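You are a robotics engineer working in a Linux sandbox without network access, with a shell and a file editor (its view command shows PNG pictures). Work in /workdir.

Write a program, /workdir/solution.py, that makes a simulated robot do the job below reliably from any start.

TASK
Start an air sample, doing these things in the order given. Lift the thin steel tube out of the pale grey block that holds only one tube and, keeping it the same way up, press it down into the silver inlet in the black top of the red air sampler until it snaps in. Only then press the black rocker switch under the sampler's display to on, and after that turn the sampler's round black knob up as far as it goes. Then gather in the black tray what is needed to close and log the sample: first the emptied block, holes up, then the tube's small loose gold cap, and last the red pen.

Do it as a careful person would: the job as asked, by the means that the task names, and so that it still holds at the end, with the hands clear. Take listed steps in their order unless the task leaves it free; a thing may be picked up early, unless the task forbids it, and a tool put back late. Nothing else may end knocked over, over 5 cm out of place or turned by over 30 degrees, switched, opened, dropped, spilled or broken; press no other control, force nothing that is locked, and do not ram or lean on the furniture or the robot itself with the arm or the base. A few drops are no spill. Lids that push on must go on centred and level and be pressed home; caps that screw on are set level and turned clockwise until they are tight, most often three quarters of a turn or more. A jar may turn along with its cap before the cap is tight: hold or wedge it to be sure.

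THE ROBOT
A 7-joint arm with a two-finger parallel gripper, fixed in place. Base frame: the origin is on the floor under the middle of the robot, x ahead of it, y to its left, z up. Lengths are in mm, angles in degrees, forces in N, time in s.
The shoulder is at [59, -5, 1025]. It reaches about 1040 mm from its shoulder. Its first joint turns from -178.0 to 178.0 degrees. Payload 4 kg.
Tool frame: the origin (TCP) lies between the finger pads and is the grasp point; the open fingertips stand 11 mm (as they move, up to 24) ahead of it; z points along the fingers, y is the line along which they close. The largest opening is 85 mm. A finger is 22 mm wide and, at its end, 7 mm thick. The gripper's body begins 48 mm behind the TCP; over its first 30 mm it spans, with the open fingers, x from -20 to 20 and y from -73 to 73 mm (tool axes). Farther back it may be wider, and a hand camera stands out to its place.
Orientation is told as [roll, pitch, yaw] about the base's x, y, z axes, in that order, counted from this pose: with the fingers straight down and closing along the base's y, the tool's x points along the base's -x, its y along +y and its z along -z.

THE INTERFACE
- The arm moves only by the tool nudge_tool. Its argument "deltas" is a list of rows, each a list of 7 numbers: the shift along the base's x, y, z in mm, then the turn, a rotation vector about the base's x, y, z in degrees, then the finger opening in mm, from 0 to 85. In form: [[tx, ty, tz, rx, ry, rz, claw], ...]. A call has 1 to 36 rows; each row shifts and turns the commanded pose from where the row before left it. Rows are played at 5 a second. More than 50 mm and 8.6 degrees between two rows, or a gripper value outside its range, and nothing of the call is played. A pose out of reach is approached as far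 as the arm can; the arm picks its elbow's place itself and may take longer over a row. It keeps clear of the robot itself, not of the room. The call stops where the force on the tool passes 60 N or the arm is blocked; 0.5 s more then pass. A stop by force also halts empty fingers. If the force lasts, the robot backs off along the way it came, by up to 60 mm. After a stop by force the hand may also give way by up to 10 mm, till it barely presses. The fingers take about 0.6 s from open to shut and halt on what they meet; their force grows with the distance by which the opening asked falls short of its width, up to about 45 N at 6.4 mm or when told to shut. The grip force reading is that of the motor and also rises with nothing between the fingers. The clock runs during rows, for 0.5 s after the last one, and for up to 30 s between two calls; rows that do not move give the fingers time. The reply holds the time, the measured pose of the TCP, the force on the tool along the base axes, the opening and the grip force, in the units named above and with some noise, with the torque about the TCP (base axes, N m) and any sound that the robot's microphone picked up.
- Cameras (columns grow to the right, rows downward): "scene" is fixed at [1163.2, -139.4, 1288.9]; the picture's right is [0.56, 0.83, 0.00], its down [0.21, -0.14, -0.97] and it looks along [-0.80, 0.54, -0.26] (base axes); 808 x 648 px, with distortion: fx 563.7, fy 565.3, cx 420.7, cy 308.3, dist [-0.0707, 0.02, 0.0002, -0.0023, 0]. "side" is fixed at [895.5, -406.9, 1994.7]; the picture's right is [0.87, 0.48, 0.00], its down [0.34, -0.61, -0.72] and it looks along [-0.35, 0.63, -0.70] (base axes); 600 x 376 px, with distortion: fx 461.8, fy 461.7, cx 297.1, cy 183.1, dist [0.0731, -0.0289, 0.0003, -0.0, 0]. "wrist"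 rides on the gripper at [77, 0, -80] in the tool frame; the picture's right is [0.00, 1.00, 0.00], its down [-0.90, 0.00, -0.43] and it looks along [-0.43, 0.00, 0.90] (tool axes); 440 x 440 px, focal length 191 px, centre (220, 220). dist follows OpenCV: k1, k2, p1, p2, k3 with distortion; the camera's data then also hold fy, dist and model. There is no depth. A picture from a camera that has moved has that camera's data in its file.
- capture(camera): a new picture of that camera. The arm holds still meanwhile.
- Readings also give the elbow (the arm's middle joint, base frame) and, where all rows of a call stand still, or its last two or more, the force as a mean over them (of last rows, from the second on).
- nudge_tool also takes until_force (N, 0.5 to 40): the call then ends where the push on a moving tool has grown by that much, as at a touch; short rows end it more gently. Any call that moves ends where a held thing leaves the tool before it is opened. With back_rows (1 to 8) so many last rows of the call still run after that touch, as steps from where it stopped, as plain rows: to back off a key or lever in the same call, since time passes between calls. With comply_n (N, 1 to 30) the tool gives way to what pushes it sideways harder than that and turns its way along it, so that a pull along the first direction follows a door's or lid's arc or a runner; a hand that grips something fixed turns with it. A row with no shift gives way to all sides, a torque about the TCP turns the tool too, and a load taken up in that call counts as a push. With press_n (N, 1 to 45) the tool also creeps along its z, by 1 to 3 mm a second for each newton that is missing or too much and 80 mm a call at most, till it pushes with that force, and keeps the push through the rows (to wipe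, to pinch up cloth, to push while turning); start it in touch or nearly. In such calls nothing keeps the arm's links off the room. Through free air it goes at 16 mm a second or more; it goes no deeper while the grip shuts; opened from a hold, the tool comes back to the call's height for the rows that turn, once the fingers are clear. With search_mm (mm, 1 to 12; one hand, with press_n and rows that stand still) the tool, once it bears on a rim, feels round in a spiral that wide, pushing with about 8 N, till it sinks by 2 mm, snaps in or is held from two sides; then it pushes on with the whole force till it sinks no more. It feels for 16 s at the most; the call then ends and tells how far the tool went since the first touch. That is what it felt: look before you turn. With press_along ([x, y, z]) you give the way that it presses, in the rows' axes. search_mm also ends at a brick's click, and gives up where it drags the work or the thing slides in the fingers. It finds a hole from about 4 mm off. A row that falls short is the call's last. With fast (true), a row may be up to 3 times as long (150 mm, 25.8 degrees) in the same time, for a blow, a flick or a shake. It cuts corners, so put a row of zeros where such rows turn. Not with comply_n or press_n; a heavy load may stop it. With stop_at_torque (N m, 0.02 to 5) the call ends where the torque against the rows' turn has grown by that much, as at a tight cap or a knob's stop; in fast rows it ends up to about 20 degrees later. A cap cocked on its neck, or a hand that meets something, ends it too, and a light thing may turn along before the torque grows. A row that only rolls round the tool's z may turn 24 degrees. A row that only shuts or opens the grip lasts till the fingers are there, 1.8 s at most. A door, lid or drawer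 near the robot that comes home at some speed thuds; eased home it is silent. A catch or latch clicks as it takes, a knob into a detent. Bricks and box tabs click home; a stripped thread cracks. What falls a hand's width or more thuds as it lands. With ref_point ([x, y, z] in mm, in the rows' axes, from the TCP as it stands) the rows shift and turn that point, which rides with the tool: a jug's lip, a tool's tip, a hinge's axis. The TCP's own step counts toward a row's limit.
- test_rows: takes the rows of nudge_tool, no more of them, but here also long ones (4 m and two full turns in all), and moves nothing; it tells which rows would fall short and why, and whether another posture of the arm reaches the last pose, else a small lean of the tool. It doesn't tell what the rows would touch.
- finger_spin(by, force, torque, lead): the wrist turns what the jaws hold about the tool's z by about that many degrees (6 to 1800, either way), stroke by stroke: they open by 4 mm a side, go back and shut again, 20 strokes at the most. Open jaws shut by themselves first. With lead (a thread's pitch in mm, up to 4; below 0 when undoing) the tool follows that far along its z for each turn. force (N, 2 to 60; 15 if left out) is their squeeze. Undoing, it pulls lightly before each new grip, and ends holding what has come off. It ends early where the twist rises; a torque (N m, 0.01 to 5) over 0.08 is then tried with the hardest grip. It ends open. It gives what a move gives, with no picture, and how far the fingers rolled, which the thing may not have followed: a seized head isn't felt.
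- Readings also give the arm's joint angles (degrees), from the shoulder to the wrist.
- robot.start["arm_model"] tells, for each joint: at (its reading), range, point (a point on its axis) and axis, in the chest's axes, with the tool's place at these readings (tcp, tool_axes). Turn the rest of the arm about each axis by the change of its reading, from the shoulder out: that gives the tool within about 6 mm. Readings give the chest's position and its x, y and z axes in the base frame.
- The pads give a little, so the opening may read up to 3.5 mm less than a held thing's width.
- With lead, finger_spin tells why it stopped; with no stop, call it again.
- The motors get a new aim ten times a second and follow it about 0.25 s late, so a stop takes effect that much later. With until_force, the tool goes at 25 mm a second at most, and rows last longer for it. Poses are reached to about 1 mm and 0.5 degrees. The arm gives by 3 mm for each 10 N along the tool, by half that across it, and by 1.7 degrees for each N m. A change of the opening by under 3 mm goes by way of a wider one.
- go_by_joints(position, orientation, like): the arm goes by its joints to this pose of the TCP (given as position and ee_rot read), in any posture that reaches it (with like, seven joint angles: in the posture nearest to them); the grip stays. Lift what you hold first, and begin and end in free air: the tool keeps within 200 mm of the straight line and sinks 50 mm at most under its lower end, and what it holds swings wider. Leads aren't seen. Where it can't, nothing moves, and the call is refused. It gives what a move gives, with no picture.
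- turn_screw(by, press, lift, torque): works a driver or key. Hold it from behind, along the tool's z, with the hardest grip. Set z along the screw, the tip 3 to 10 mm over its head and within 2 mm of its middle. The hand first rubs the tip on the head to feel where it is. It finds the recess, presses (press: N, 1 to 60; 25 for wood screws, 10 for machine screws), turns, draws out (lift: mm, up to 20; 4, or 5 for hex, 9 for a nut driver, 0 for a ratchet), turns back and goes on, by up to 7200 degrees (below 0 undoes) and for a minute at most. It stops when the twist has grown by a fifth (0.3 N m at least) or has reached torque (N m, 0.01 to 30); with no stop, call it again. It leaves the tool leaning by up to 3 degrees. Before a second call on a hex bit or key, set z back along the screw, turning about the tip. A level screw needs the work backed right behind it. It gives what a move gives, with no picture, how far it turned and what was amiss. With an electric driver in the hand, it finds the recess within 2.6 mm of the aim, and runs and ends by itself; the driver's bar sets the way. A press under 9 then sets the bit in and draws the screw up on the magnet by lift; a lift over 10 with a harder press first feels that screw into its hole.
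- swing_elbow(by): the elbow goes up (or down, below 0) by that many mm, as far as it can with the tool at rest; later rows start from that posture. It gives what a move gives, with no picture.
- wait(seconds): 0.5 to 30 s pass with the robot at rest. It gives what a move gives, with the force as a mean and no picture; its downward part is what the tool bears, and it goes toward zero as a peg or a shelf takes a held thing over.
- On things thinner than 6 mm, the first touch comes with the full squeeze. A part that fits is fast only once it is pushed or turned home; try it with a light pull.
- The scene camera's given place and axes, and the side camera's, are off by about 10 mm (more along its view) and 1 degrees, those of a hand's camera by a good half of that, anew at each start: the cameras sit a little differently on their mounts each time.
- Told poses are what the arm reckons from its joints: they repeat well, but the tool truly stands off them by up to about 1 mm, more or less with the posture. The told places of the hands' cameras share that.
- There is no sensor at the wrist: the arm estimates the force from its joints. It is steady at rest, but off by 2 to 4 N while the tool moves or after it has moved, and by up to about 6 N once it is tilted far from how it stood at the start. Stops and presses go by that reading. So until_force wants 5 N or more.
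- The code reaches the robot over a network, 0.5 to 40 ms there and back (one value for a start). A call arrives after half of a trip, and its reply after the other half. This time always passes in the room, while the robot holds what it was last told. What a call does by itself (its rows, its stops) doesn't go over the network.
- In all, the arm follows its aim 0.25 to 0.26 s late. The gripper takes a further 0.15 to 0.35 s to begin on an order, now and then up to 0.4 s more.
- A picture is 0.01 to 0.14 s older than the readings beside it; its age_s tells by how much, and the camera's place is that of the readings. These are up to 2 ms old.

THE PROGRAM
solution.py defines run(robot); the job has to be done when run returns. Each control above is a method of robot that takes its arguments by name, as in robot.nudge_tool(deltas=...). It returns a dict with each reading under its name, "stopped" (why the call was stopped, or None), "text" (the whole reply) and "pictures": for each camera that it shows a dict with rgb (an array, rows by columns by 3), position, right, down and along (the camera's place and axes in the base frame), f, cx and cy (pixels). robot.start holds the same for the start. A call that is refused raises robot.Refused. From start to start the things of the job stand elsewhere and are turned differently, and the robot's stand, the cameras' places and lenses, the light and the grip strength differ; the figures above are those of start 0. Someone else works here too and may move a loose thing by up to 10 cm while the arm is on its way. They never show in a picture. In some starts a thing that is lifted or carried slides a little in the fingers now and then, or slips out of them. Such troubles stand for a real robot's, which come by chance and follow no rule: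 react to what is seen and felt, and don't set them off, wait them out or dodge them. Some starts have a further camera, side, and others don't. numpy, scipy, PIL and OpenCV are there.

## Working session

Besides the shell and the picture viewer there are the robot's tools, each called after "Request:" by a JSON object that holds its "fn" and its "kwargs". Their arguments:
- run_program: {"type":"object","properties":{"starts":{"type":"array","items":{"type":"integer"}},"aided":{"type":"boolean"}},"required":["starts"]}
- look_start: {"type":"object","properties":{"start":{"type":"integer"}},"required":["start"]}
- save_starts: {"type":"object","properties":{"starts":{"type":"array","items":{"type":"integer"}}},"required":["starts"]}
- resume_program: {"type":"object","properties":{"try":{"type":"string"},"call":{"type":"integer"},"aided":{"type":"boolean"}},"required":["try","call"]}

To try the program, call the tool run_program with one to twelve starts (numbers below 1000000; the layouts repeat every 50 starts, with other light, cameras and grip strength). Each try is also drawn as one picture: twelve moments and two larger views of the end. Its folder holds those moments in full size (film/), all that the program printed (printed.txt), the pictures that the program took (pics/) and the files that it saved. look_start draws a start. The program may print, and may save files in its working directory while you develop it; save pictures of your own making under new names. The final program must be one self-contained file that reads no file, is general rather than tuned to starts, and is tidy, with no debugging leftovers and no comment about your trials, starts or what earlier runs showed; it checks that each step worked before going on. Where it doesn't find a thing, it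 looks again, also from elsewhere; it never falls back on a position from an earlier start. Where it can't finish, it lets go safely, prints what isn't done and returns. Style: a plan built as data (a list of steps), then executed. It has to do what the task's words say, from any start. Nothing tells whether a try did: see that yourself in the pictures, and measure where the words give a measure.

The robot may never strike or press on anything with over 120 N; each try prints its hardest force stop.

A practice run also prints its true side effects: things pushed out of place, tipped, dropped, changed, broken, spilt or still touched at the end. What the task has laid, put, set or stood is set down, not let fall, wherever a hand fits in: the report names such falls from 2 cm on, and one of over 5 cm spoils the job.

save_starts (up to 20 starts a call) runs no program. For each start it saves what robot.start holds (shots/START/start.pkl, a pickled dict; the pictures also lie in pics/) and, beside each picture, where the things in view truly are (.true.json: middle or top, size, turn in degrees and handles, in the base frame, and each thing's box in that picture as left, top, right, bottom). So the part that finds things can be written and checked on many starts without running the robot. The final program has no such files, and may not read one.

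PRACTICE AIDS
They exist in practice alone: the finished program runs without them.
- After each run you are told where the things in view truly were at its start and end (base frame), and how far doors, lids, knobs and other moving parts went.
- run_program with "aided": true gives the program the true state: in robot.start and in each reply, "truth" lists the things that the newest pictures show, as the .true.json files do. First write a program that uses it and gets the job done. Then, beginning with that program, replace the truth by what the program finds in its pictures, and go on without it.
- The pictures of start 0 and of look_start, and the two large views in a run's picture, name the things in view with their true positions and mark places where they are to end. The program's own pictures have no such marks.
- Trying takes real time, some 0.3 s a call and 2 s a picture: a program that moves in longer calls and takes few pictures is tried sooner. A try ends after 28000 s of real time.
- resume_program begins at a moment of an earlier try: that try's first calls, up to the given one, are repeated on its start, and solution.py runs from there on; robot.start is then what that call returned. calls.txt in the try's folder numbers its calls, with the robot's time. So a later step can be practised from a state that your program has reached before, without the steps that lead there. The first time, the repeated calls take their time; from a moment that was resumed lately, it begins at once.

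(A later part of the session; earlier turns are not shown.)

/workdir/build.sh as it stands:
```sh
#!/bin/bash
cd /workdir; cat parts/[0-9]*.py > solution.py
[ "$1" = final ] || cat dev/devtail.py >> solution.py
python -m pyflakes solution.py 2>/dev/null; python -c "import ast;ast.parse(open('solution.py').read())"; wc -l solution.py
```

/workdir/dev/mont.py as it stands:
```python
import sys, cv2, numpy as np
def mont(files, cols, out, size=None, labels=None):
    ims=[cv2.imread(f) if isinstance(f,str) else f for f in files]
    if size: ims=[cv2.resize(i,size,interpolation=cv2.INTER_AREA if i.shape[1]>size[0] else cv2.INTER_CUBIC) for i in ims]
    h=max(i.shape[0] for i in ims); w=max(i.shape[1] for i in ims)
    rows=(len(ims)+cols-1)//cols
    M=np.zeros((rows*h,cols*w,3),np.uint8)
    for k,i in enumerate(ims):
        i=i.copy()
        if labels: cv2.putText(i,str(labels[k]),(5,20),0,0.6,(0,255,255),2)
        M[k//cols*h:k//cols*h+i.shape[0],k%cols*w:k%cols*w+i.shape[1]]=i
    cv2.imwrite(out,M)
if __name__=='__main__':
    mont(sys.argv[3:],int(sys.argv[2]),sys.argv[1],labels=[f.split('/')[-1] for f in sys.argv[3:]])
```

```bash
cd /workdir; cat parts/60_ways.py
```

```text
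# ---------------------------------------------------------------- ways to handle the things
#
# A way is a start pose and the stretches that follow it, worked out from the things' poses and a few choices.
# The lists of choices hold the easiest first.

Way = namedtuple("Way", "start stretches")
TUBE_GRIP = 64.0

# spots: where along it the thing may be gripped; height: of the fingertips above its underside; period: of its
# symmetry; slots: its possible places in the tray, as (x, y, yaw).
Item = namedtuple("Item", "width height period spots openings leans slots")
ITEMS = {
    "block": Item(42, 8.0, 180, (0, 25, -25), (62, 51), (0, 12, -12, 22, -22), [(0, 32, 0), (0, -32, 0), (58, 0, 90), (-58, 0, 90)]),
    "tipped block": Item(30, 22.0, 180, (0, 25, -25), (50, 39), (0,), []),
    "upturned block": Item(42, 15.0, 180, (0, 25, -25), (62, 51), (0,), []),
    "cap": Item(11, 2.5, 60, (0,), (36, 22), (0,), [(x, 0, yaw) for x in (90, -90, 45, -45) for yaw in (30, 0)]),
    "pen": Item(10, 2.0, 180, (14, -8, 36, -28, 56), (32, 19), (0,),
                [(0, y, 0) for y in (38, -38, 55, -55)] + [(x, 0, 90) for x in (15, -15, 60, -60)]),
}
Grip = namedtuple("Grip", "side tilt lean spot opening")


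def ranked(cost, *options):
    return sorted(itertools.product(*options), key=lambda choice: cost(*choice))


def outward(point):
    return bearing(point[:3] - SHOULDER)


def stepped_back(tool, back, up):
    return tool.shifted(Z * up - unit(flat(tool.axes[:, 2])) * back)


def fingertips_at(point, azimuth, tilt, opening):
    """The tool with the lowest edge of its fingertips at a point."""
    axes = aim(azimuth, tilt)
    return Tool(point + axes @ [11, 0, -fingertip(opening)], axes)


def pinch(azimuth, tilt, width, height):
    """The tool gripping a low thing that stands at the origin, with its fingertips at a height."""
    return fingertips_at(Z * height + heading(azimuth) * (19 * np.sin(np.radians(tilt)) ** 2 - 11), azimuth, tilt, width)


def on_face(tool, control, sampler):
    """A tool pose given over a control as if the sampler's face were level, in the base frame."""
    return Tool(FACE @ tool.at + control, FACE @ tool.axes).placed(sampler)


def seating(things, held, at_inlet, rise, lifted):
    """The stretches that take the tube on to the inlet, seat it and leave it; held is the tool's pose on the tube."""
    inlet = place(INLET, things["sampler"])
    seat = held.placed(np.r_[inlet, outward(inlet) + at_inlet])
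    above, load = seat.shifted(Z * 35), (np.linspace(0 * Z, Z * TUBE_LENGTH, 6) - held.at) @ held.axes
    via = Tool(at_height(above.at + rise * (lifted[-1].at - above.at), above.at[2] + 10), above.axes)
    return [Stretch([*lifted, via, above], TUBE_WIDTH, 14, ["tube", "fallen tube"], load),
            Stretch([seat], TUBE_WIDTH, 2),
            Stretch([stepped_back(seat, 110, 25)], 40, 2, ["seated tube"])]


def tube_way(things, tilt, at_block, at_inlet, rise):
    """Grip the tube in its block from the side, carry it upright and seat it."""
    foot, held = place(TUBE_FOOT, things["block"]), Tool(Z * TUBE_GRIP, aim(0, tilt)).backed(6)
    grasp = held.placed(np.r_[foot, outward(foot) + at_block])
    return Way(stepped_back(grasp, 100, 30), [
        Stretch([grasp], 40, 2, ["tube"]),
        Stretch([grasp.shifted(Z * 45)], TUBE_WIDTH, 2, ["tube"]),
        *seating(things, held, at_inlet, rise, [grasp.shifted(Z * 70)])])


TUBE_CHOICES = ranked(lambda tilt, at_block, at_inlet, rise: 2 * abs(tilt - 72) + abs(at_block) + abs(at_inlet) + 30 * rise,
                      (70, 80, 60, 50), (0, 20, -20, 40, -40, 60, -60), (0, 20, -20), (0.5, 0.75, 1, 1.2))


def fallen_tube_way(things, tilt, at_inlet, rise, away):
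    """Pinch the lying tube from above, raise it with its gold end down and seat it."""
    pose, sampler = things["fallen tube"], things["sampler"]
    held = Tool(Z * TUBE_GRIP, aim(0, tilt)).backed(fingertip(TUBE_WIDTH) - 3.2 + 11 * abs(np.cos(np.radians(tilt))))
    grasp = held.turned(Y, 91, 0 * Z).shifted([-TUBE_LENGTH / 2, 0, 5]).placed(pose)
    clear = grasp.shifted(Z * 80 + unit(flat(pose[:3] - sampler[:3])) * away)
    turned = clear.turned(Z, wrap(outward(sampler) + at_inlet - pose[3]), clear.at).shifted(Z * 40)
    return Way(grasp.backed(105), [
        Stretch([grasp], 26, 0, ["fallen tube"]),
        Stretch([grasp.shifted(Z * 40)], TUBE_WIDTH, 0, ["fallen tube"]),
        *seating(things, held, at_inlet, rise, [clear, turned])])


FALLEN_TUBE_CHOICES = ranked(lambda tilt, at_inlet, rise, away: 3 * abs(tilt - 86) + abs(at_inlet) + 30 * rise + away / 5,
                             (86, 78, 70, 60, 50, 94, 102), (0, 25, -25), (0.6, 1, 1.3), (0, 80))


def nut_way(things, swing, flat_side, tilt, home):
    """Grip the nut of the inlet by two of its flats and walk the sampler round, rocking it onto one foot at a time."""
    sampler, own = things["sampler"], ["body", "seated tube"]
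    azimuth, count = sampler[3] + flat_side, int(abs(swing) / 10) + 1
    grasp = fingertips_at(place(INLET - Z * 6, sampler) + heading(azimuth) * 3, azimuth, tilt, NUT_WIDTH)
    held, walk, stride = grasp.within(sampler), [grasp], swing / count

    def pivoted(leg):
        return np.r_[place((heading(leg) - heading(leg + stride)) * FOOT_RADIUS, sampler), sampler[3] + stride]

    for _ in range(count):
        leg = min(LEGS, key=lambda leg: np.linalg.norm(pivoted(leg)[:2] - home[:2]))
        foot = place(heading(leg) * FOOT_RADIUS, sampler)
        rocked = walk[-1].turned(heading(sampler[3] + leg + 90), 2, foot)
        sampler = pivoted(leg)
        walk += [rocked, rocked.turned(Z, stride, foot), held.placed(sampler)]
    return Way(grasp.shifted(Z * 30).backed(50), [
        Stretch([grasp.shifted(Z * 10), grasp], 36, 2, own),
        Stretch(walk, 36, 2, own),
        Stretch([walk[-1].shifted(Z * 10), walk[-1].shifted(Z * 30).backed(50)], 36, 2, own)])


def nut_choices(sampler, swing, home):
    def cost(part, flat_side, tilt, _):
        return 3 * abs(swing - part) + abs(wrap(sampler[3] + flat_side + part / 2 - outward(sampler))) + abs(tilt - 55)

    return ranked(cost, {np.clip(swing, -most, most) for most in (90, 60, 30, 15)}, range(0, 360, 60), (55, 60, 48), [home])


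def rocker_way(things, azimuth, tilt, room):
    """Push the upper end of the rocker in with the shut fingertips."""
    def at_depth(height):
        edge = Y * (7 + 7 * abs(np.cos(np.radians(azimuth))))
        return on_face(fingertips_at(edge + Z * height, azimuth, tilt, 0), ROCKER, things["sampler"])

    return Way(at_depth(24 + room / 2).backed(30 + room / 2), [
        Stretch([at_depth(24)], 0, 4), Stretch([at_depth(9)], 0, 4, ["rocker"]), Stretch([at_depth(24)], 0, 4, ["rocker"])])


ROCKER_CHOICES = ranked(lambda azimuth, tilt, room: abs(azimuth + 90) / 3 + abs(tilt - 30) - room / 4,
                        range(-195, 16, 15), (15, 30, 45, 55, 63, 70, 75), (80, 10))


def knob_grip(things, azimuth, tilt):
    return on_face(pinch(azimuth, tilt, KNOB_WIDTH, 4.5 + tilt / 22), KNOB, things["sampler"])


def knob_way(things, azimuth, tilt, stroke, room):
    """Reach round the knob and go through one clockwise stroke."""
    arc = [knob_grip(things, azimuth - angle, tilt) for angle in np.linspace(0, stroke, stroke // 5 + 1)]
    out = heading(things["sampler"][3] - 90) * (10 + room / 2)
    return Way(arc[0].backed(45 + room / 4).shifted(out), [Stretch([arc[0].backed(30), arc[0]], 48, 2, ["knob"]), Stretch(arc, 48, 2, ["knob"])])


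KNOB_CHOICES = ranked(lambda azimuth, tilt, stroke, room: tilt / 3 - stroke - room / 4,
                      range(-180, 180, 12), (0, 20, 40, 55, 65, 72, 78, 84), (95, 64, 38, 24), (80, 0))


def in_slot(tray, name, slot, end):
    yaw = tray[3] + slot[2] + end
    return np.r_[place([*slot[:2], TRAY_FLOOR], tray) - heading(yaw) * box_of(name)[:, 0].mean(), yaw]


def lies_in(tray, name, pose):
    return np.all(np.abs(local(place(corners_of(box_of(name)), pose), tray)[:, :2]) < TRAY_HALF)


def holding(name, grip):
    """The tool's pose in the frame of a thing that it holds."""
    return pinch(grip.side, grip.tilt, ITEMS[name].width, ITEMS[name].height).shifted(X * grip.spot)


def pick_way(things, name, grip):
    """Grip a thing from above and lift it."""
    item = ITEMS[name]
    grasp = holding(name, grip).turned(heading(grip.side), grip.lean, Z * 15).shifted(Z * 0.4 * abs(grip.lean)).placed(things[name])
    return Way(grasp.backed(105), [
        Stretch([grasp], grip.opening, 1.5 - item.height * 0.1),
        Stretch([grasp.shifted(Z * (72 + abs(grip.lean) / 2))], item.width, 1, [name])])


def grips_for(room, name):
    """The grips for which there is room round a thing."""
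    item = ITEMS[name]
    grips = itertools.product(range(0, 360, item.period), (0, 18, 36, 50), item.leans, item.spots, item.openings)
    return [grip for grip in itertools.starmap(Grip, grips) if room.admits(*pick_way(room.things, name, grip))]


def awkwardness(name, grip):
    item = ITEMS[name]
    return grip.tilt + 4 * abs(grip.lean) + abs(grip.spot - item.spots[0]) + 2 * (item.openings[0] - grip.opening)


def carry_way(things, name, grip, hover, release, pull):
    """Pick a thing up, carry it low over the bench, bent toward the robot by pull, and let go of it."""
    start, picking = pick_way(things, name, grip)
    held, width = holding(name, grip), ITEMS[name].width
    load, lifted = (box_points(box_of(name), 12) - held.at) @ held.axes, picking[-1].poses[-1]
    via = lifted.shifted((0.3 - pull / 700) * (hover[0].at - lifted.at) - heading(outward(things[name])) * pull)
    return Way(start, [
        *picking,
        Stretch([via, *hover], width, 12, [name], load),
        Stretch([release], width + 14, 3, [name], load + Z @ release.axes * 2),
        Stretch([release.backed(110)], width + 14, 3, [name])])


def gather_way(things, name, grip, slot, end, pull):
    release = holding(name, grip).placed(in_slot(things["tray"], name, slot, end))
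    return carry_way(things, name, grip, [release.shifted(Z * 70)], release, pull)


def gather_choices(room, name):
    """The choices for a thing, by how little the hand leans and turns."""
    item, pose, tray = ITEMS[name], room.things[name], room.things["tray"]

    def cost(_, grip, slot, end, pull):
        first, last = pose[3] + grip.side, tray[3] + slot[2] + end + grip.side
        turning = abs(wrap(first - outward(pose))) + abs(wrap(last - outward(tray))) + abs(wrap(last - first))
        return turning / 8 + awkwardness(name, grip) + pull / 4 + 2 * item.slots.index(slot)

    return ranked(cost, [name], grips_for(room, name), item.slots, range(0, 360, item.period), (0, 70, 140, 210))


def roll_way(things, name, grip, home, spin, pull):
    """Stand the tumbled block on a long edge, past its balance, so that it rolls a quarter turn onto its old place."""
    (_, half, top), yaw = box_of(name)[1], home[3] + spin
    edge = home[:3] - heading(yaw + 90) * top / 2
    level = holding(name, grip).placed(np.r_[edge - heading(yaw + 90) * half, yaw])
    release = level.turned(heading(yaw), -bearing([top / 2, half]) - 11, edge).shifted(Z * (half - 13))
    return carry_way(things, name, grip, [level.shifted(Z * 70), release.shifted(Z * 45)], release, pull)


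def roll_choices(room, name, home):
    def cost(_, grip, __, spin, pull):
        return awkwardness(name, grip) + abs(wrap(spin, 180)) + abs(wrap(home[3] + spin - 90 - outward(home))) / 2 + pull / 4

    return ranked(cost, [name], grips_for(room, name), [home], range(0, 360, 20), (0, 100))


def survey_poses(stations):
    return [Tool(at_height(SHOULDER + heading(azimuth) * radius, z), aim(azimuth, tilt)) for azimuth, radius, z, tilt in stations]


SURVEYS = [survey_poses([(-5, 330, 1280, 32), (35, 330, 1280, 32), (70, 330, 1280, 32),
                         (75, 420, 1280, 58), (40, 420, 1280, 58), (5, 420, 1280, 58)]),
           survey_poses([(-40, 400, 1200, 40), (-5, 400, 1130, 45), (25, 400, 1130, 45), (55, 400, 1130, 45),
                         (85, 430, 1200, 55), (105, 430, 1280, 50)])]


def lookouts(name, pose):
    """Tool poses from which a thing and its surroundings show, from different sides."""
    if name == "sampler":
        height, stations = 200, [(35, 65, 300), (-35, 65, 300), (15, 50, 330), (-15, 50, 330), (50, 70, 260), (-50, 70, 260)]
    elif name == "inlet":
        height, stations = INLET[2], [(25, 55, 110), (-25, 55, 110), (0, 65, 130), (40, 65, 130), (-40, 65, 130)]
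    else:
        height, stations = 0, [(25, 35, 230), (-25, 35, 230), (0, 15, 200), (50, 45, 200), (-50, 45, 200), (0, 50, 280)]
    return [Tool(pose[:3] + Z * height, aim(outward(pose) + aside, tilt)).backed(distance) for aside, tilt, distance in stations]
```

```bash
cd /workdir; cat parts/70_job.py
```

```text
# ---------------------------------------------------------------- the job

BENCH_MIDDLE, BENCH_SPAN = np.array([400.0, 220.0]), 680
# Where the tube is tried, in mm along and across the fingers, until it snaps in.
INLET_TRIES = [(0, 0), (-3.5, 0), (3.5, 0), (2, 3.3), (2, -3.3), (-2, 3.3), (-2, -3.3), (7, 0), (-7, 0), (10.5, 0), (-10.5, 0)]


class Job:
    """The steps of the job. Each one checks its own result and raises Trouble if that is not as it should be."""

    def __init__(self, robot):
        self.robot, self.room = robot, Room()
        self.things, self.arm = self.room.things, Arm(robot, self.room)
        self.mount = None
        self.homes = {}  # where things stood before the hand moved them
        self.doubted = {}  # things that have to be found anew, with the place round which to look
        self.load, self.way_back = None, []  # what the hand carries, and the poses that lead back to its place

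    # Seeing

    def look(self):
        self.arm.note(self.robot.wait(seconds=0.5))
        picture = self.robot.capture(camera="wrist")["pictures"]["wrist"]
        return View(picture, self.arm.width, np.zeros(6) if self.mount is None else self.mount)

    def sight(self, views, name, near, span):
        """Note where the views show a thing, and tell whether they do. Once lifted, the block may lie any way up."""
        guises = BLOCKS if name in BLOCKS and "block" in self.homes else [name]
        for guise in guises:
            pose = spot(views, guise, near, span, self.things.get("tray"))
            if pose is not None:
                for other in guises:
                    self.things.pop(other, None)
                self.things[guise] = pose
                return True
        return False

    def survey(self, names):
        """Look over the whole bench for things, and from further places for those that do not show."""
        views = []
        for poses in SURVEYS:
            views += [self.look() for pose in poses if self.arm.go(pose)]
            if len(views) > 2:
                self.mount = calibrate(views) if self.mount is None else self.mount
                names = [name for name in names if not self.sight(views, name, BENCH_MIDDLE, BENCH_SPAN)]
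            if not names:
                return views
        raise Trouble("not found: " + ", ".join(names))

    def search(self, name, near):
        """Find a thing anew, round a place or else anywhere on the bench. Return the views of it."""
        views = []
        for pose in lookouts(name, near):
            if self.arm.go(pose):
                views.append(self.look())
                if len(views) > 1 and self.sight(views[-3:], name, near, 160):
                    return views
        return self.survey([name])

    def doubt(self, *names):
        self.doubted.update({name: self.things[name] for name in names})

    def settle_doubts(self):
        """Find the things again that may no longer be where they were."""
        for name, near in list(self.doubted.items()):
            if name != "tube":
                self.search(name, near)
            elif not self.tube_in_block(self.search("block", self.things["block"])):
                self.search("fallen tube", near)
                self.room.absent = ["tube", "seated tube"]
            del self.doubted[name]

    def tube_in_block(self, views):
        return tube_contrast(views, place(TUBE_FOOT, self.things["block"])) > 0.15

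    def shows(self, view, name, span):
        """Whether a close view shows a thing within span of where it should be; its pose is then renewed."""
        last = self.things[name]
        for shape in ("cap", "glaring cap") if name == "cap" else [name]:
            pose = spot([view], shape, last, span, self.things["tray"])
            if pose is None or np.linalg.norm(pose[:2] - last[:2]) > 1.5 * span:
                continue
            pose[3] = last[3] + wrap(pose[3] - last[3], 360 if name == "pen" else SHAPES[name].period)
            if abs(pose[3] - last[3]) <= 30:
                self.things[name] = pose
                return True
        return False

    def confirm(self, name, span=12):
        """Look whether a thing is still where it was, and return the view."""
        view = self.look()
        if not self.shows(view, name, span):
            self.doubt(name)
            raise Trouble(f"the {name} is not where it was")
        return view

    def confirm_face(self):
        last = self.things["sampler"]
        pose, share, matched = fit([self.look()], SHAPES["face"], last, level_known=False)
        if share < SHAPES["face"].share or matched < 7 or np.abs(pose - last).max() > 8:
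            self.doubt("sampler")
            raise Trouble("the sampler is not where it was")
        self.things["sampler"] = pose

    def measure_inlet(self):
        views, sampler = [], self.things["sampler"]
        for pose in lookouts("inlet", sampler):
            if self.arm.go(pose):
                views.append(self.look())
                inlet = spot(views, "inlet", sampler, 14) if len(views) > 1 else None
                if inlet is not None:
                    self.things["sampler"] = np.r_[inlet[:3], sampler[3]]
                    return
        self.doubt("sampler")
        raise Trouble("the inlet is not where it was")

    # Handling

    def approach(self, way_of, choices):
        """Go to the start of the first way that is open, and return its choice."""
        for choice in choices:
            way = way_of(self.things, *choice)
            if self.arm.go(*way):
                self.arm.grip(way.stretches[0].opening)
                return choice
        raise Trouble("no way is open to the arm")

    def stretches(self, way_of, choice):
        """The poses of each stretch of a way, for the things as they have just been seen."""
        stretches = way_of(self.things, *choice).stretches
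        if not self.arm.can(stretches):
            raise Trouble("the way is no longer open")
        return [stretch.poses for stretch in stretches]

    def reach_in(self, name, poses):
        if self.arm.move(*poses, step=5, until_force=9):
            self.doubt(name)
            raise Trouble("the hand met something")

    def seize(self, name, width, opening=0):
        if abs(self.arm.grip(opening) - width) > 4.5:
            self.doubt(name)
            raise Trouble(f"the fingers halted at {self.arm.width:.0f} mm, not at {width:.0f}")

    def carry(self, name, lift, onward):
        """Lift what the hand holds and take it through further poses, noting the way back."""
        self.load = name
        for poses, step in ((lift, 10), (onward, 30)):
            self.way_back[:0] = [*poses[-2::-1], self.arm.told]
            self.arm.move(*poses, step=step)
            if self.arm.width < 2:
                raise Trouble(f"the {name} slipped out")
        self.way_back.insert(0, self.arm.told)

    def release(self):
        self.load, self.way_back = None, []
        self.arm.grip(self.arm.width + 14)

    def set_down(self, pose):
        """Lower what the hand holds until it rests, and let go of it."""
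        if not self.arm.move(pose.shifted(-Z * 20), step=2.5, until_force=6):
            raise Trouble(f"the {self.load} found nothing to rest on")
        self.release()

    def let_go(self):
        """Put back what the hand holds, open it and draw it away."""
        arm = self.arm
        if self.load and arm.grip(0) > 2:
            self.doubted[self.load] = np.r_[at_height(self.way_back[-1].at, BENCH), 0]
            *back, grasp = self.way_back
            self.way_back = [grasp]
            arm.move(*back, grasp.shifted(Z * 35), step=25)
            self.set_down(grasp)
        elif self.load:
            self.doubted[self.load] = np.r_[at_height(arm.tool.at, BENCH), 0]
            self.release()
        elif arm.opening < arm.width - 1:
            self.release()
        for away in (arm.told.backed(70), arm.told.backed(30), arm.told.shifted(Z * 60)):
            if self.room.hand_gaps(arm.told, Stretch((), arm.opening)) < TRANSIT and arm.can([Stretch([away], arm.opening, 0)]):
                arm.move(away, step=12)

    def fetch(self, name, way_of, choices):
        """Pick a thing up and carry it. Return the choice that was taken, the pose of release and the way out."""
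        choice = self.approach(way_of, choices)
        self.confirm(name)
        grasp, lift, onward, (release,), leave = self.stretches(way_of, choice)
        self.reach_in(name, grasp)
        if name != "cap":
            self.confirm(name, 6)
        self.seize(name, ITEMS[name].width)
        self.homes.setdefault(name, self.things[name])
        self.carry(name, lift, onward)
        return choice, release, leave

    def fetch_tube(self):
        """Take the tube from its block, or from where it has fallen, to the inlet. Return the seat and the way out."""
        name = "fallen tube" if "fallen tube" in self.things else "block"
        way_of, choices = (tube_way, TUBE_CHOICES) if name == "block" else (fallen_tube_way, FALLEN_TUBE_CHOICES)
        choice = self.approach(way_of, choices)
        view = self.confirm(name)
        if name == "block" and not self.tube_in_block([view]):
            self.doubted["tube"] = self.things["block"]
            raise Trouble("the tube is not in the block")
        grasp, lift, onward, (seat,), leave = self.stretches(way_of, choice)
        self.reach_in(name, grasp)
        self.look()
        self.seize(name, TUBE_WIDTH)
        self.carry("tube" if name == "block" else name, lift, onward)
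        self.look()
        return seat, leave

    def right_block(self):
        """If the block has tumbled, roll it a quarter turn at a time until its holes are up."""
        for name in ("upturned block", "tipped block"):
            if name in self.things:
                _, release, leave = self.fetch(name, roll_way, roll_choices(self.room, name, self.homes["block"]))
                self.arm.move(release, step=3, until_force=6)
                self.doubted["block"] = self.homes["block"]
                self.release()
                self.arm.move(*leave, step=8)
                self.settle_doubts()
        if "block" not in self.things:
            raise Trouble("the block does not lie holes up")

    def workable(self, swing):
        """Whether rocker and knob would be within reach with the sampler turned by an angle."""
        room = Room(dict(self.things, sampler=self.things["sampler"] + [0, 0, 0, swing]), ())
        needs = [(rocker_way, [choice for choice in ROCKER_CHOICES if choice[2] == 10]),
                 (knob_way, [choice for choice in KNOB_CHOICES if choice[2:] == (38, 0)])]
        return all(any(True for choice in choices for _ in self.arm.postures_for(room, *way_of(room.things, *choice)))
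                   for way_of, choices in needs)

    def turn_sampler(self, yaw):
        """Turn the sampler on the spot, by the nut of its inlet."""
        arm = self.arm
        for _ in range(6):
            self.search("sampler", self.things["sampler"])
            swing = wrap(yaw - self.things["sampler"][3])
            if abs(swing) < 10:
                return
            choice = self.approach(nut_way, nut_choices(self.things["sampler"], swing, self.homes["sampler"]))
            (over, grasp), walk, leave = self.stretches(nut_way, choice)
            self.reach_in("sampler", [over])
            arm.move(grasp.shifted(-Z * 7), step=1.5, until_force=6)
            level = Z * (arm.tool.at[2] + 0.7 - grasp.at[2])
            arm.move(grasp.shifted(level))
            self.seize("sampler", NUT_WIDTH, NUT_WIDTH - 7.5)
            self.things["sampler"] = self.things["sampler"] + [0, 0, 0, choice[0]]
            arm.move(*[pose.shifted(level) for pose in walk], step=3, angle=2.5)
            arm.grip(36)
            arm.move(*leave, step=10)
        raise Trouble("the sampler does not turn")

    # The steps

    def find_things(self):
        tool = self.arm.told
        if self.mount is None:
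            self.arm.move(Tool(at_height(SHOULDER + heading(outward(tool.at)) * 310, 1140), tool.axes))
        self.survey([name for name in ("sampler", "tray", "block", "cap", "pen") if name not in self.things])
        self.homes["sampler"] = self.things["sampler"]
        self.arm.grip(40)

    def expose_controls(self):
        swings = (swing for swing in sorted(range(-120, 121, 12), key=abs) if self.workable(swing - 6) and self.workable(swing + 6))
        swing = next(swings, None)
        if swing is None:
            raise Trouble("the sampler's controls are out of reach")
        if swing:
            self.turn_sampler(self.things["sampler"][3] + swing + 15 * np.sign(swing))

    def seat_tube(self):
        arm = self.arm
        self.measure_inlet()
        seat, leave = self.fetch_tube()
        arm.sounds.clear()
        for along, across in INLET_TRIES:
            offset = unit(flat(seat.axes[:, 2])) * along + seat.axes[:, 1] * across
            arm.move(Tool(at_height(seat.at + offset, min(arm.told.at[2], seat.at[2] + 25)), seat.axes))
            arm.move(seat.shifted(offset - Z * 14), step=1.5, until_force=7)
            if arm.heard("snap"):
                break
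            arm.move(arm.told.shifted(Z * 12))
        else:
            raise Trouble("the tube did not snap in")
        self.room.absent = ["tube", "fallen tube"]
        self.release()
        arm.move(*leave, step=15)
        if arm.heard("pop") or tube_contrast([self.look()], place(INLET, self.things["sampler"])) < 0.15:
            raise Trouble("the tube does not stand in the inlet")

    def switch_on(self):
        arm = self.arm
        choice = self.approach(rocker_way, ROCKER_CHOICES)
        self.confirm_face()
        start, ((near,), (pressed,), _) = arm.told, self.stretches(rocker_way, choice)
        self.reach_in("sampler", [near])
        arm.sounds.clear()
        for depth in (0, 1.5, 3, 4.5):
            if arm.move(pressed.shifted(unit(pressed.at - near.at) * depth), step=1.5, until_force=9) or arm.heard("click"):
                break
        arm.move(near, start, step=12)
        if not arm.heard("click"):
            raise Trouble("the switch did not click")

    def turn_knob(self):
        arm = self.arm
        choice = self.approach(knob_way, KNOB_CHOICES)
        self.confirm_face()
        start, (azimuth, tilt, stroke, _) = arm.told, choice
        way_in, _ = self.stretches(knob_way, choice)
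        self.reach_in("sampler", way_in)
        expected = -np.inf
        for _ in range(14):
            pointer = pointer_angle(self.look(), self.things["sampler"])
            note("pointer", pointer, expected)
            if pointer is None:
                raise Trouble("the knob's pointer does not show")
            if KNOB_TRAVEL - 8 < pointer < expected - 5:
                arm.move(*way_in[-2::-1], start, step=12)
                return
            angle = min(stroke, max(KNOB_TRAVEL - pointer, 0) + 12)
            arc = [knob_grip(self.things, azimuth - part, tilt) for part in np.linspace(0, angle, int(angle / 5) + 2)]
            self.seize("sampler", KNOB_WIDTH, KNOB_WIDTH - 3)
            arm.move(*arc[1:], angle=5.1)
            arm.grip(48)
            arm.move(*arc[-2::-1], angle=5.1)
            expected = pointer + angle
        raise Trouble("the knob did not reach its stop")

    def restore_sampler(self):
        if abs(wrap(self.things["sampler"][3] - self.homes["sampler"][3])) > 10:
            self.turn_sampler(self.homes["sampler"][3])

    def in_tray(self, name):
        return name in self.things and lies_in(self.things["tray"], name, self.things[name])

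    def gather(self, name):
        arm = self.arm
        self.right_block()
        gathered = ["tray", *filter(self.in_tray, ITEMS)]
        choice, release, leave = self.fetch(name, gather_way, gather_choices(self.room, name))
        if arm.move(release.shifted(Z * 24), step=5, until_force=8):
            self.doubt(*gathered)
            raise Trouble(f"the {name} met something above the tray")
        self.set_down(release)
        self.things[name] = in_slot(self.things["tray"], name, *choice[2:4])
        arm.move(*leave, step=15)
        view = self.look()
        _, share, matched = fit([view], SHAPES["tray"], self.things["tray"])
        note("tray", name, share, matched)
        if share < 0.5 or matched < 10:
            self.doubt(*gathered)
        if not self.shows(view, name, 25):
            self.doubt(name)
        self.settle_doubts()
        if not self.in_tray(name):
            raise Trouble(f"the {name} is not in the tray")

    def withdraw(self):
        if not any(self.arm.go(pose) for pose in SURVEYS[0][:3]):
            raise Trouble("no way is open to the arm")


Step = namedtuple("Step", "title action arguments", defaults=[()])
ATTEMPTS = 8
PLAN = [
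    Step("find the things", Job.find_things),
    Step("bring the sampler's controls within reach", Job.expose_controls),
    Step("press the tube into the inlet", Job.seat_tube),
    Step("press the switch to on", Job.switch_on),
    Step("turn the knob up", Job.turn_knob),
    Step("turn the sampler back as it stood", Job.restore_sampler),
    Step("put the block in the tray", Job.gather, ["block"]),
    Step("put the cap in the tray", Job.gather, ["cap"]),
    Step("put the pen in the tray", Job.gather, ["pen"]),
    Step("take the hand clear", Job.withdraw),
]


def perform(job, step):
    """Do a step, letting go and starting it anew after any trouble. Tell whether it got done."""
    for _ in range(ATTEMPTS):
        try:
            job.settle_doubts()
            step.action(job, *step.arguments)
            return True
        except (Trouble, job.robot.Refused) as trouble:
            print(f"{step.title}: {trouble}")
        for _ in range(3):
            try:
                job.let_go()
                break
            except (Trouble, job.robot.Refused) as trouble:
                print(f"letting go: {trouble}")
    return False


def run(robot):
    job = Job(robot)
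    for number, step in enumerate(PLAN):
        if not perform(job, step):
            print("Not done: " + "; ".join(left.title for left in PLAN[number:]))
            return
    print("The job is done.")
```

```bash
cd /workdir; cat dev/devtail.py; echo ------; cat dev/x2.py; echo ------; cat dev/mock.py; echo ------; cat dev/t26.py; echo -----; cat dev/r.py; echo ----; cat dev/mk.sh dev/tr.sh dev/ed.py; ls runs | tail -40
```

```text
# ---- development only
import pickle, time as _time, traceback
_run = run
class _Recorder:
    def __init__(s, robot):
        s.r = robot; s.start = robot.start; s.Refused = robot.Refused; s.calls = []; s.f = open('trace.txt', 'w'); s.pics = 0
    def __getattr__(s, name):
        def call(**k):
            try: rep = getattr(s.r, name)(**k)
            except s.Refused as e:
                s.calls.append((name, k, str(e))); s.f.write(f'{len(s.calls)} {name} REFUSED {e}\n'); raise
            s.calls.append((name, k, dict(rep)))
            if name == 'capture': s.f.write(f'{len(s.calls)} picture {s.pics}\n'); s.pics += 1
            elif name == 'test_rows':
                if 'fall short' in rep['text']: s.f.write(f'{len(s.calls)} test_rows {rep["text"][:200]!r}\n')
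            elif name != 'wait':
                h = [l for l in rep['text'].splitlines() if l.startswith('heard')]
                s.f.write(f'{len(s.calls)} {name[:5]} {len(k.get("deltas", []))} t={rep["t"]} p={rep["position"]} F={rep["ft_force"]} T={rep["torque"]} w={rep["width"]} q={np.round(rep["joint angles"]).astype(int).tolist()} {h or ""} {(rep["stopped"] or "")[:110]}\n')
            return rep
        return call
def run(robot):
    rec = _Recorder(robot)
    global print, perform, note
    def note(*a): rec.f.write('... ' + ' '.join(str(round(x, 2)) if isinstance(x, float) else str(x) for x in a) + '\n')
    _print, _perform, _approach = print, perform, Job.approach
    def print(*a): rec.f.write('>>> ' + ' '.join(map(str, a)) + '\n'); _print(*a)
    def perform(job, step):
        rec.f.write(f'== {step.title}\n'); ok = _perform(job, step)
        rec.f.write('   ' + ' '.join(f'{k}={np.round(v, 1).tolist()}' for k, v in job.things.items() if k != 'robot') + '\n'); return ok
    def approach(job, way_of, choices):
        c = _approach(job, way_of, choices); rec.f.write(f'-- {way_of.__name__} {c}\n'); return c
    Job.approach = approach
    try: _run(rec)
    except Exception: print(traceback.format_exc()[-900:])
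    finally:
        rec.f.close(); pickle.dump((dict(rec.start), rec.calls), open('calls.pkl', 'wb')); print, perform, Job.approach = _print, _perform, _approach
------


# deliberate drops: each kind of thing is let fall once, at a random point and tilt
_carry = Job.carry
def _dropping(job, name, lift, onward):
    rng = job.__dict__.setdefault("rng", np.random.default_rng(int(1000 * abs(sum(job.things["tray"][:2]))) % 99991))
    done = job.__dict__.setdefault("dropped", set())
    if name in done or name not in DROPS: return _carry(job, name, lift, onward)
    done.add(name); arm = job.arm
    job.load = name; job.way_back = [arm.told]
    arm.move(*lift, step=10)
    path = glide([arm.told, *onward], 30, 7); k = rng.integers(1, max(2, int(len(path.at) * 0.7)))
    poses = [Tool(a, b) for a, b in zip(path.at[1:k + 1], path.axes[1:k + 1])]
    last = poses[-1].turned(heading(rng.uniform(0, 360)), DROPS[name] * rng.uniform(0.4, 1), poses[-1].at)
    if arm.can([Stretch([*poses, last], arm.width, 5, [name])]): poses.append(last)
    arm.move(*poses); arm.grip(arm.width + 20); arm.grip(0)
    raise Trouble("DROPPED ON PURPOSE")
Job.carry = _dropping
DROPS = {"tube": 10, "block": 50, "cap": 50, "pen": 30}
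------
exec(open('/workdir/dev/t12.py').read().split('if __name__')[0])
class Mock:
    """kinematic stand-in for the robot"""
    class Refused(Exception): pass
    def __init__(s,i):
        s.start=pickle.load(open(f'/workdir/shots/{i}/start.pkl','rb')); s.ch=Chain(s.start); s.q=np.array(s.start['joint angles'],float); s.log=[]
    def rep(s):
        t=s.ch.forward(s.q)[0]
        return {'position':t.at,'ee_rot':Rotation.from_matrix(t.axes@FINGERS_DOWN).as_euler('xyz',degrees=True),'joint angles':s.q,'width':85,'stopped':None,'text':''}
    def nudge_tool(s,deltas,**k):
        for r in deltas:
            t=s.ch.forward(s.q)[0]; n=Tool(t.at+r[:3],turn(np.array(r[3:6]),1)@t.axes)
            p=s.ch.follow(s.q,glide([t,n],14,4),3)
            if p is None: break
            s.q=p[-1]
        return s.rep()
    def test_rows(s,deltas): return {'text':''}
    def go_by_joints(s,position,orientation,like): s.q=np.array(like); s.log.append('J'); return s.rep()
def world(i):
    T=lay.layout(i); th={n:true_pose(T,n) for n in ('sampler','block','cap','pen','tray')}
    th['pen'][:3]-=heading(th['pen'][3])*21.6
    th['tube']=np.r_[place(TUBE_FOOT,th['block']),0]; th['inlet']=th['sampler'].copy()
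    return th
def setup(i):
    r=Mock(i); room=Room(world(i)); arm=Arm(r,room); r.q=next(arm.chain.postures(Tool(np.array([460,50,1280.]),aim(5,58)))); arm.note(r.rep()); arm.told=arm.tool
    return r,room,arm
def first(arm,way_of,choices,run=True):
    t=time.time(); arm.robot.log.clear()
    for k,c in enumerate(choices):
        w=way_of(arm.room.things,*c); arm.opening=w.stretches[0].opening
        if arm.go(*w):
            for st in w.stretches: arm.move(*st.poses)
            return w,f'{k}:{c} {"".join(arm.robot.log)} {time.time()-t:.1f}s'.replace(', ',',')
    return None,f'NONE {time.time()-t:.0f}s'
def why(room,way):
    start=way.start; out=[f'start e{ease(start):.2f} g{room.hand_gaps(start,way.stretches[0]._replace(touching=())):.1f}']
    for st in way.stretches:
        p=glide([start,*st.poses],20,8); start=st.poses[-1]; g=room.hand_gaps(p,st); k=g.argmin(); t=Tool(p.at[k],p.axes[k])
        parts=[n for n in SOLIDS if n not in st.touching and room.hand_gaps(t,st._replace(touching=[*st.touching,n]))>g[k]+.01]
        out.append(f'e{ease(p).min():.2f} g{g.min():.1f}{parts}{"" if roomy(g,st.margin) else "!"}')
    return ' | '.join(out)
------
exec(open('/workdir/dev/mock.py').read())
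ITEMS['fallen tube']=Item(6,1.5,180,(8,-15,30),(30,18),(0,14,-14),[(0,0,y) for y in (0,90)])
rng=np.random.default_rng(0); res=[]
def any_way(arm,room,way_of,choices):
    for c in choices:
        for _ in arm.postures_for(room,*way_of(room.things,*c)): return c
for i in range(int(sys.argv[1]),int(sys.argv[2])):
    r,room,arm=setup(i); th=room.things; th.pop('tube'); th.pop('inlet'); room.absent=['tube','seated tube']
    foot=place(TUBE_FOOT,th['block']); out=''
    for k in range(6):
        while True:
            p=np.r_[(foot+rng.uniform(0,1)*(th['sampler'][:3]-foot))[:2]+rng.normal(0,35,2),852,rng.uniform(0,360)]
            pts=place(np.linspace([-48,0,5],[48,0,5],9),p); th.pop('fallen tube',None)
            if np.any(np.abs(local(p[:3],th['sampler'])[:2])>[110,80]) and Room(th,['tube']).clearance(pts,0.)>2: break
        th['fallen tube']=p; t=time.time()
        d=any_way(arm,room,fallen_tube_way,FALLEN_TUBE_CHOICES) is not None
        def pick(sides):
            gs=[Grip(*g) for g in itertools.product(sides,(0,18,36,50,60),(0,14,-14),(8,-15,30),(30,18) if len(sides)==2 else (52,))]
            return any_way(arm,room,lambda t,g:pick_way(t,'fallen tube',g),[(g,) for g in gs]) is not None
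        a=d or pick((0,180)); b=a or pick((30,-30,60,-60,150,210,120,240))
        res.append((d,a,b)); out+='D' if d else 'r' if a else 's' if b else '-'
    print(i,out,end='; ',flush=True)
print(np.mean(res,0))
-----
exec(open('/workdir/dev/lib.py').read())
def run_views(run):
    start,calls=pickle.load(open(f'/workdir/runs/{run}/calls.pkl','rb'))
    def views(mount):
        out=[]
        for i,(n,k,r) in enumerate(calls):
            if n=='wait': w=r['width']
            if n=='capture': out.append(View(r['pictures']['wrist'],w,mount)); out[-1].call=i+1
        return out
    import os
    f=f'/workdir/runs/{run}/mount.npy'
    if not os.path.exists(f): np.save(f,calibrate(views(np.zeros(6))[:6]))
    return views(np.load(f))
def show(V,ks,cols=4,s=1,g=0.7,overlay=None,crop=None):
    ims=[]
    for k in ks:
        im=bgr(V[k],g,s)
        for name,pose in (overlay or []): dots(im,V[k].project(place(SHAPES[name].edges[:,0],np.array(pose,float))),(0,255,0),s,1)
        if crop: im=im[int(crop[1]*s):int(crop[3]*s),int(crop[0]*s):int(crop[2]*s)]
        ims.append(im)
    mont(ims,cols,'/workdir/dev/a.png',labels=list(ks))
----
#!/bin/bash
# mk.sh script run [step title]: parts + recorder + script, with MOUNT and THINGS (as before that step) of the run
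cd /workdir; cat parts/[0-9]*.py dev/devtail.py > solution.py; echo "_run2 = run" >> solution.py; cat $1 >> solution.py
python3 - "$2" "${3:-zzz}" >> solution.py <<'P'
import sys,re
exec(open('/workdir/dev/r.py').read())
run,title=sys.argv[1:3]
run_views(run); print('\nMOUNT =',np.load(f'/workdir/runs/{run}/mount.npy').tolist())
last=''
for l in open(f'/workdir/runs/{run}/trace.txt'):
    if l.startswith('== '+title): break
    if l.startswith('   '): last=l
print('THINGS = {'+', '.join(f'"{k.strip()}": np.array({v})' for k,v in re.findall(r'([a-z ]+)=(\[[^]]*\])',last))+'}')
P
#!/bin/bash
# compact trace: tr.sh RUN [from-pattern] [lines]
sed -E 's/ T=\[[^]]*\]//; s/ q=\[[^]]*\]//; s/, /,/g; s/ +$//' /workdir/runs/$1/trace.txt | grep -v " go_by .*w=[0-9.]*$" | grep -A${3:-1000} -m1 -- "${2:-==}" | cut -c1-190
def sub(path, old, new):
    path='/workdir/parts/'+path; s=open(path).read(); assert s.count(old)==1,(path,old[:60],s.count(old)); open(path,'w').write(s.replace(old,new))
def between(path, a, b, new):
    path='/workdir/parts/'+path; s=open(path).read(); i=s.index(a); j=s.index(b,i+1) if b else len(s); open(path,'w').write(s[:i]+new+s[j:])
011_start2
011_start25
011_start26
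011_start3
011_start4
011_start6
011_start7
012_start1
013_start1
014_start1
015_start1
016_start2
017_start0
017_start1
017_start10
017_start13
017_start2
017_start4
018_start4
019_start4
020_start4
021_start0
022_start4
022_start53
022_start55
022_start60
022_start64
022_start71
022_start73
022_start75
022_start79
022_start81
022_start88
022_start89
023_start11
023_start12
023_start15
023_start16
023_start8
023_start9
```

```bash
cd /workdir; ./build.sh; cat dev/lib.py; cat dev/t12.py | head -30
```

```text
1539 solution.py
import glob, pickle, sys, time
for f in sorted(glob.glob('/workdir/parts/[0-9]*.py')): exec(compile(open(f).read(),f,'exec'))
sys.path.insert(0,'/workdir/dev')
from mont import mont
import lay
np.set_printoptions(precision=2,suppress=True,linewidth=170)
def load(run): return pickle.load(open('/workdir/runs/'+run+'/log.pkl','rb'))
def views_of(run,mount=np.zeros(6)):
    return {t:View(r['pictures'][c],r['arm']['width'],mount) for t,c,r in load(run) if c=='wrist'}
def tri(obs):
    A=np.zeros((3,3)); b=np.zeros(3)
    for v,uv in obs:
        d=v.rays(np.array(uv,float)); Q=np.eye(3)-np.outer(d,d); A+=Q; b+=Q@v.eye
    P=np.linalg.solve(A,b); return P,[np.round(v.project(P)-uv,1) for v,uv in obs]
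def bgr(v,g=0.75,s=1): 
    im=np.ascontiguousarray((255*(v.colour[...,::-1]/255)**g).astype(np.uint8))
    return im if s==1 else cv2.resize(im,None,fx=s,fy=s,interpolation=cv2.INTER_CUBIC)
def dots(im,uv,c=(0,255,0),s=1,r=1):
    for p in np.reshape(uv,(-1,2)):
        if np.abs(p).max()<5000: cv2.circle(im,(int((p[0]*s-.5)*8),int((p[1]*s-.5)*8)),int(r*8),c,-1,cv2.LINE_AA,3)
S7=[1,3,4,8,10,12,18,22,25,32,34,38]
exec(open('dev/lib.py').read())
M=pickle.load(open('dev/m7.pkl','rb'))
def true_pose(T,n):
    if n in('sampler','inlet'): return lay.sampler_pose(T)
    t=T[dict(block='tube block',cap='tube cap',pen='pen',tray='black tray')[n]]; return np.r_[t['centre'][:2],852,t['yaw']]
if __name__=='__main__':
 for n in sys.argv[1].split(','):
  sh=SHAPES[n]
  for s in S7:
    V=views_of(f'007_start{s}',M[s][1]); T=lay.layout(s); P=true_pose(T,n); out=f'{n} {s:2d}'
    near=dict(sampler=('s0','s1'),inlet=('s0',),block=('b0',),cap=('c0',),pen=('p0',),tray=('t0',))[n]
    for tags,c,span in ((('ov-5','ov35','ov70'),[450,200],520),(near,P+[30,-20,0,0],150)):
        vs=[V[k] for k in tags]; t=time.time()
        if n=='inlet' and span>200: continue
        sh=SHAPES['far cap' if n=='cap' and span>200 else n]; R=[fit(vs,sh,p) for p in scan(vs,sh,c,span,3)]
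        e=(R[0][0]-P)[:3]@turn(Z,P[3])
        out+=f' | {e[0]:6.1f} {e[1]:6.1f} {wrap(R[0][0][3]-P[3],sh.period):5.1f} '+' '.join(f'{r[1]:.2f}/{r[2]:<3d}' for r in R)+f' {time.time()-t:.1f}s'
    print(out)
```

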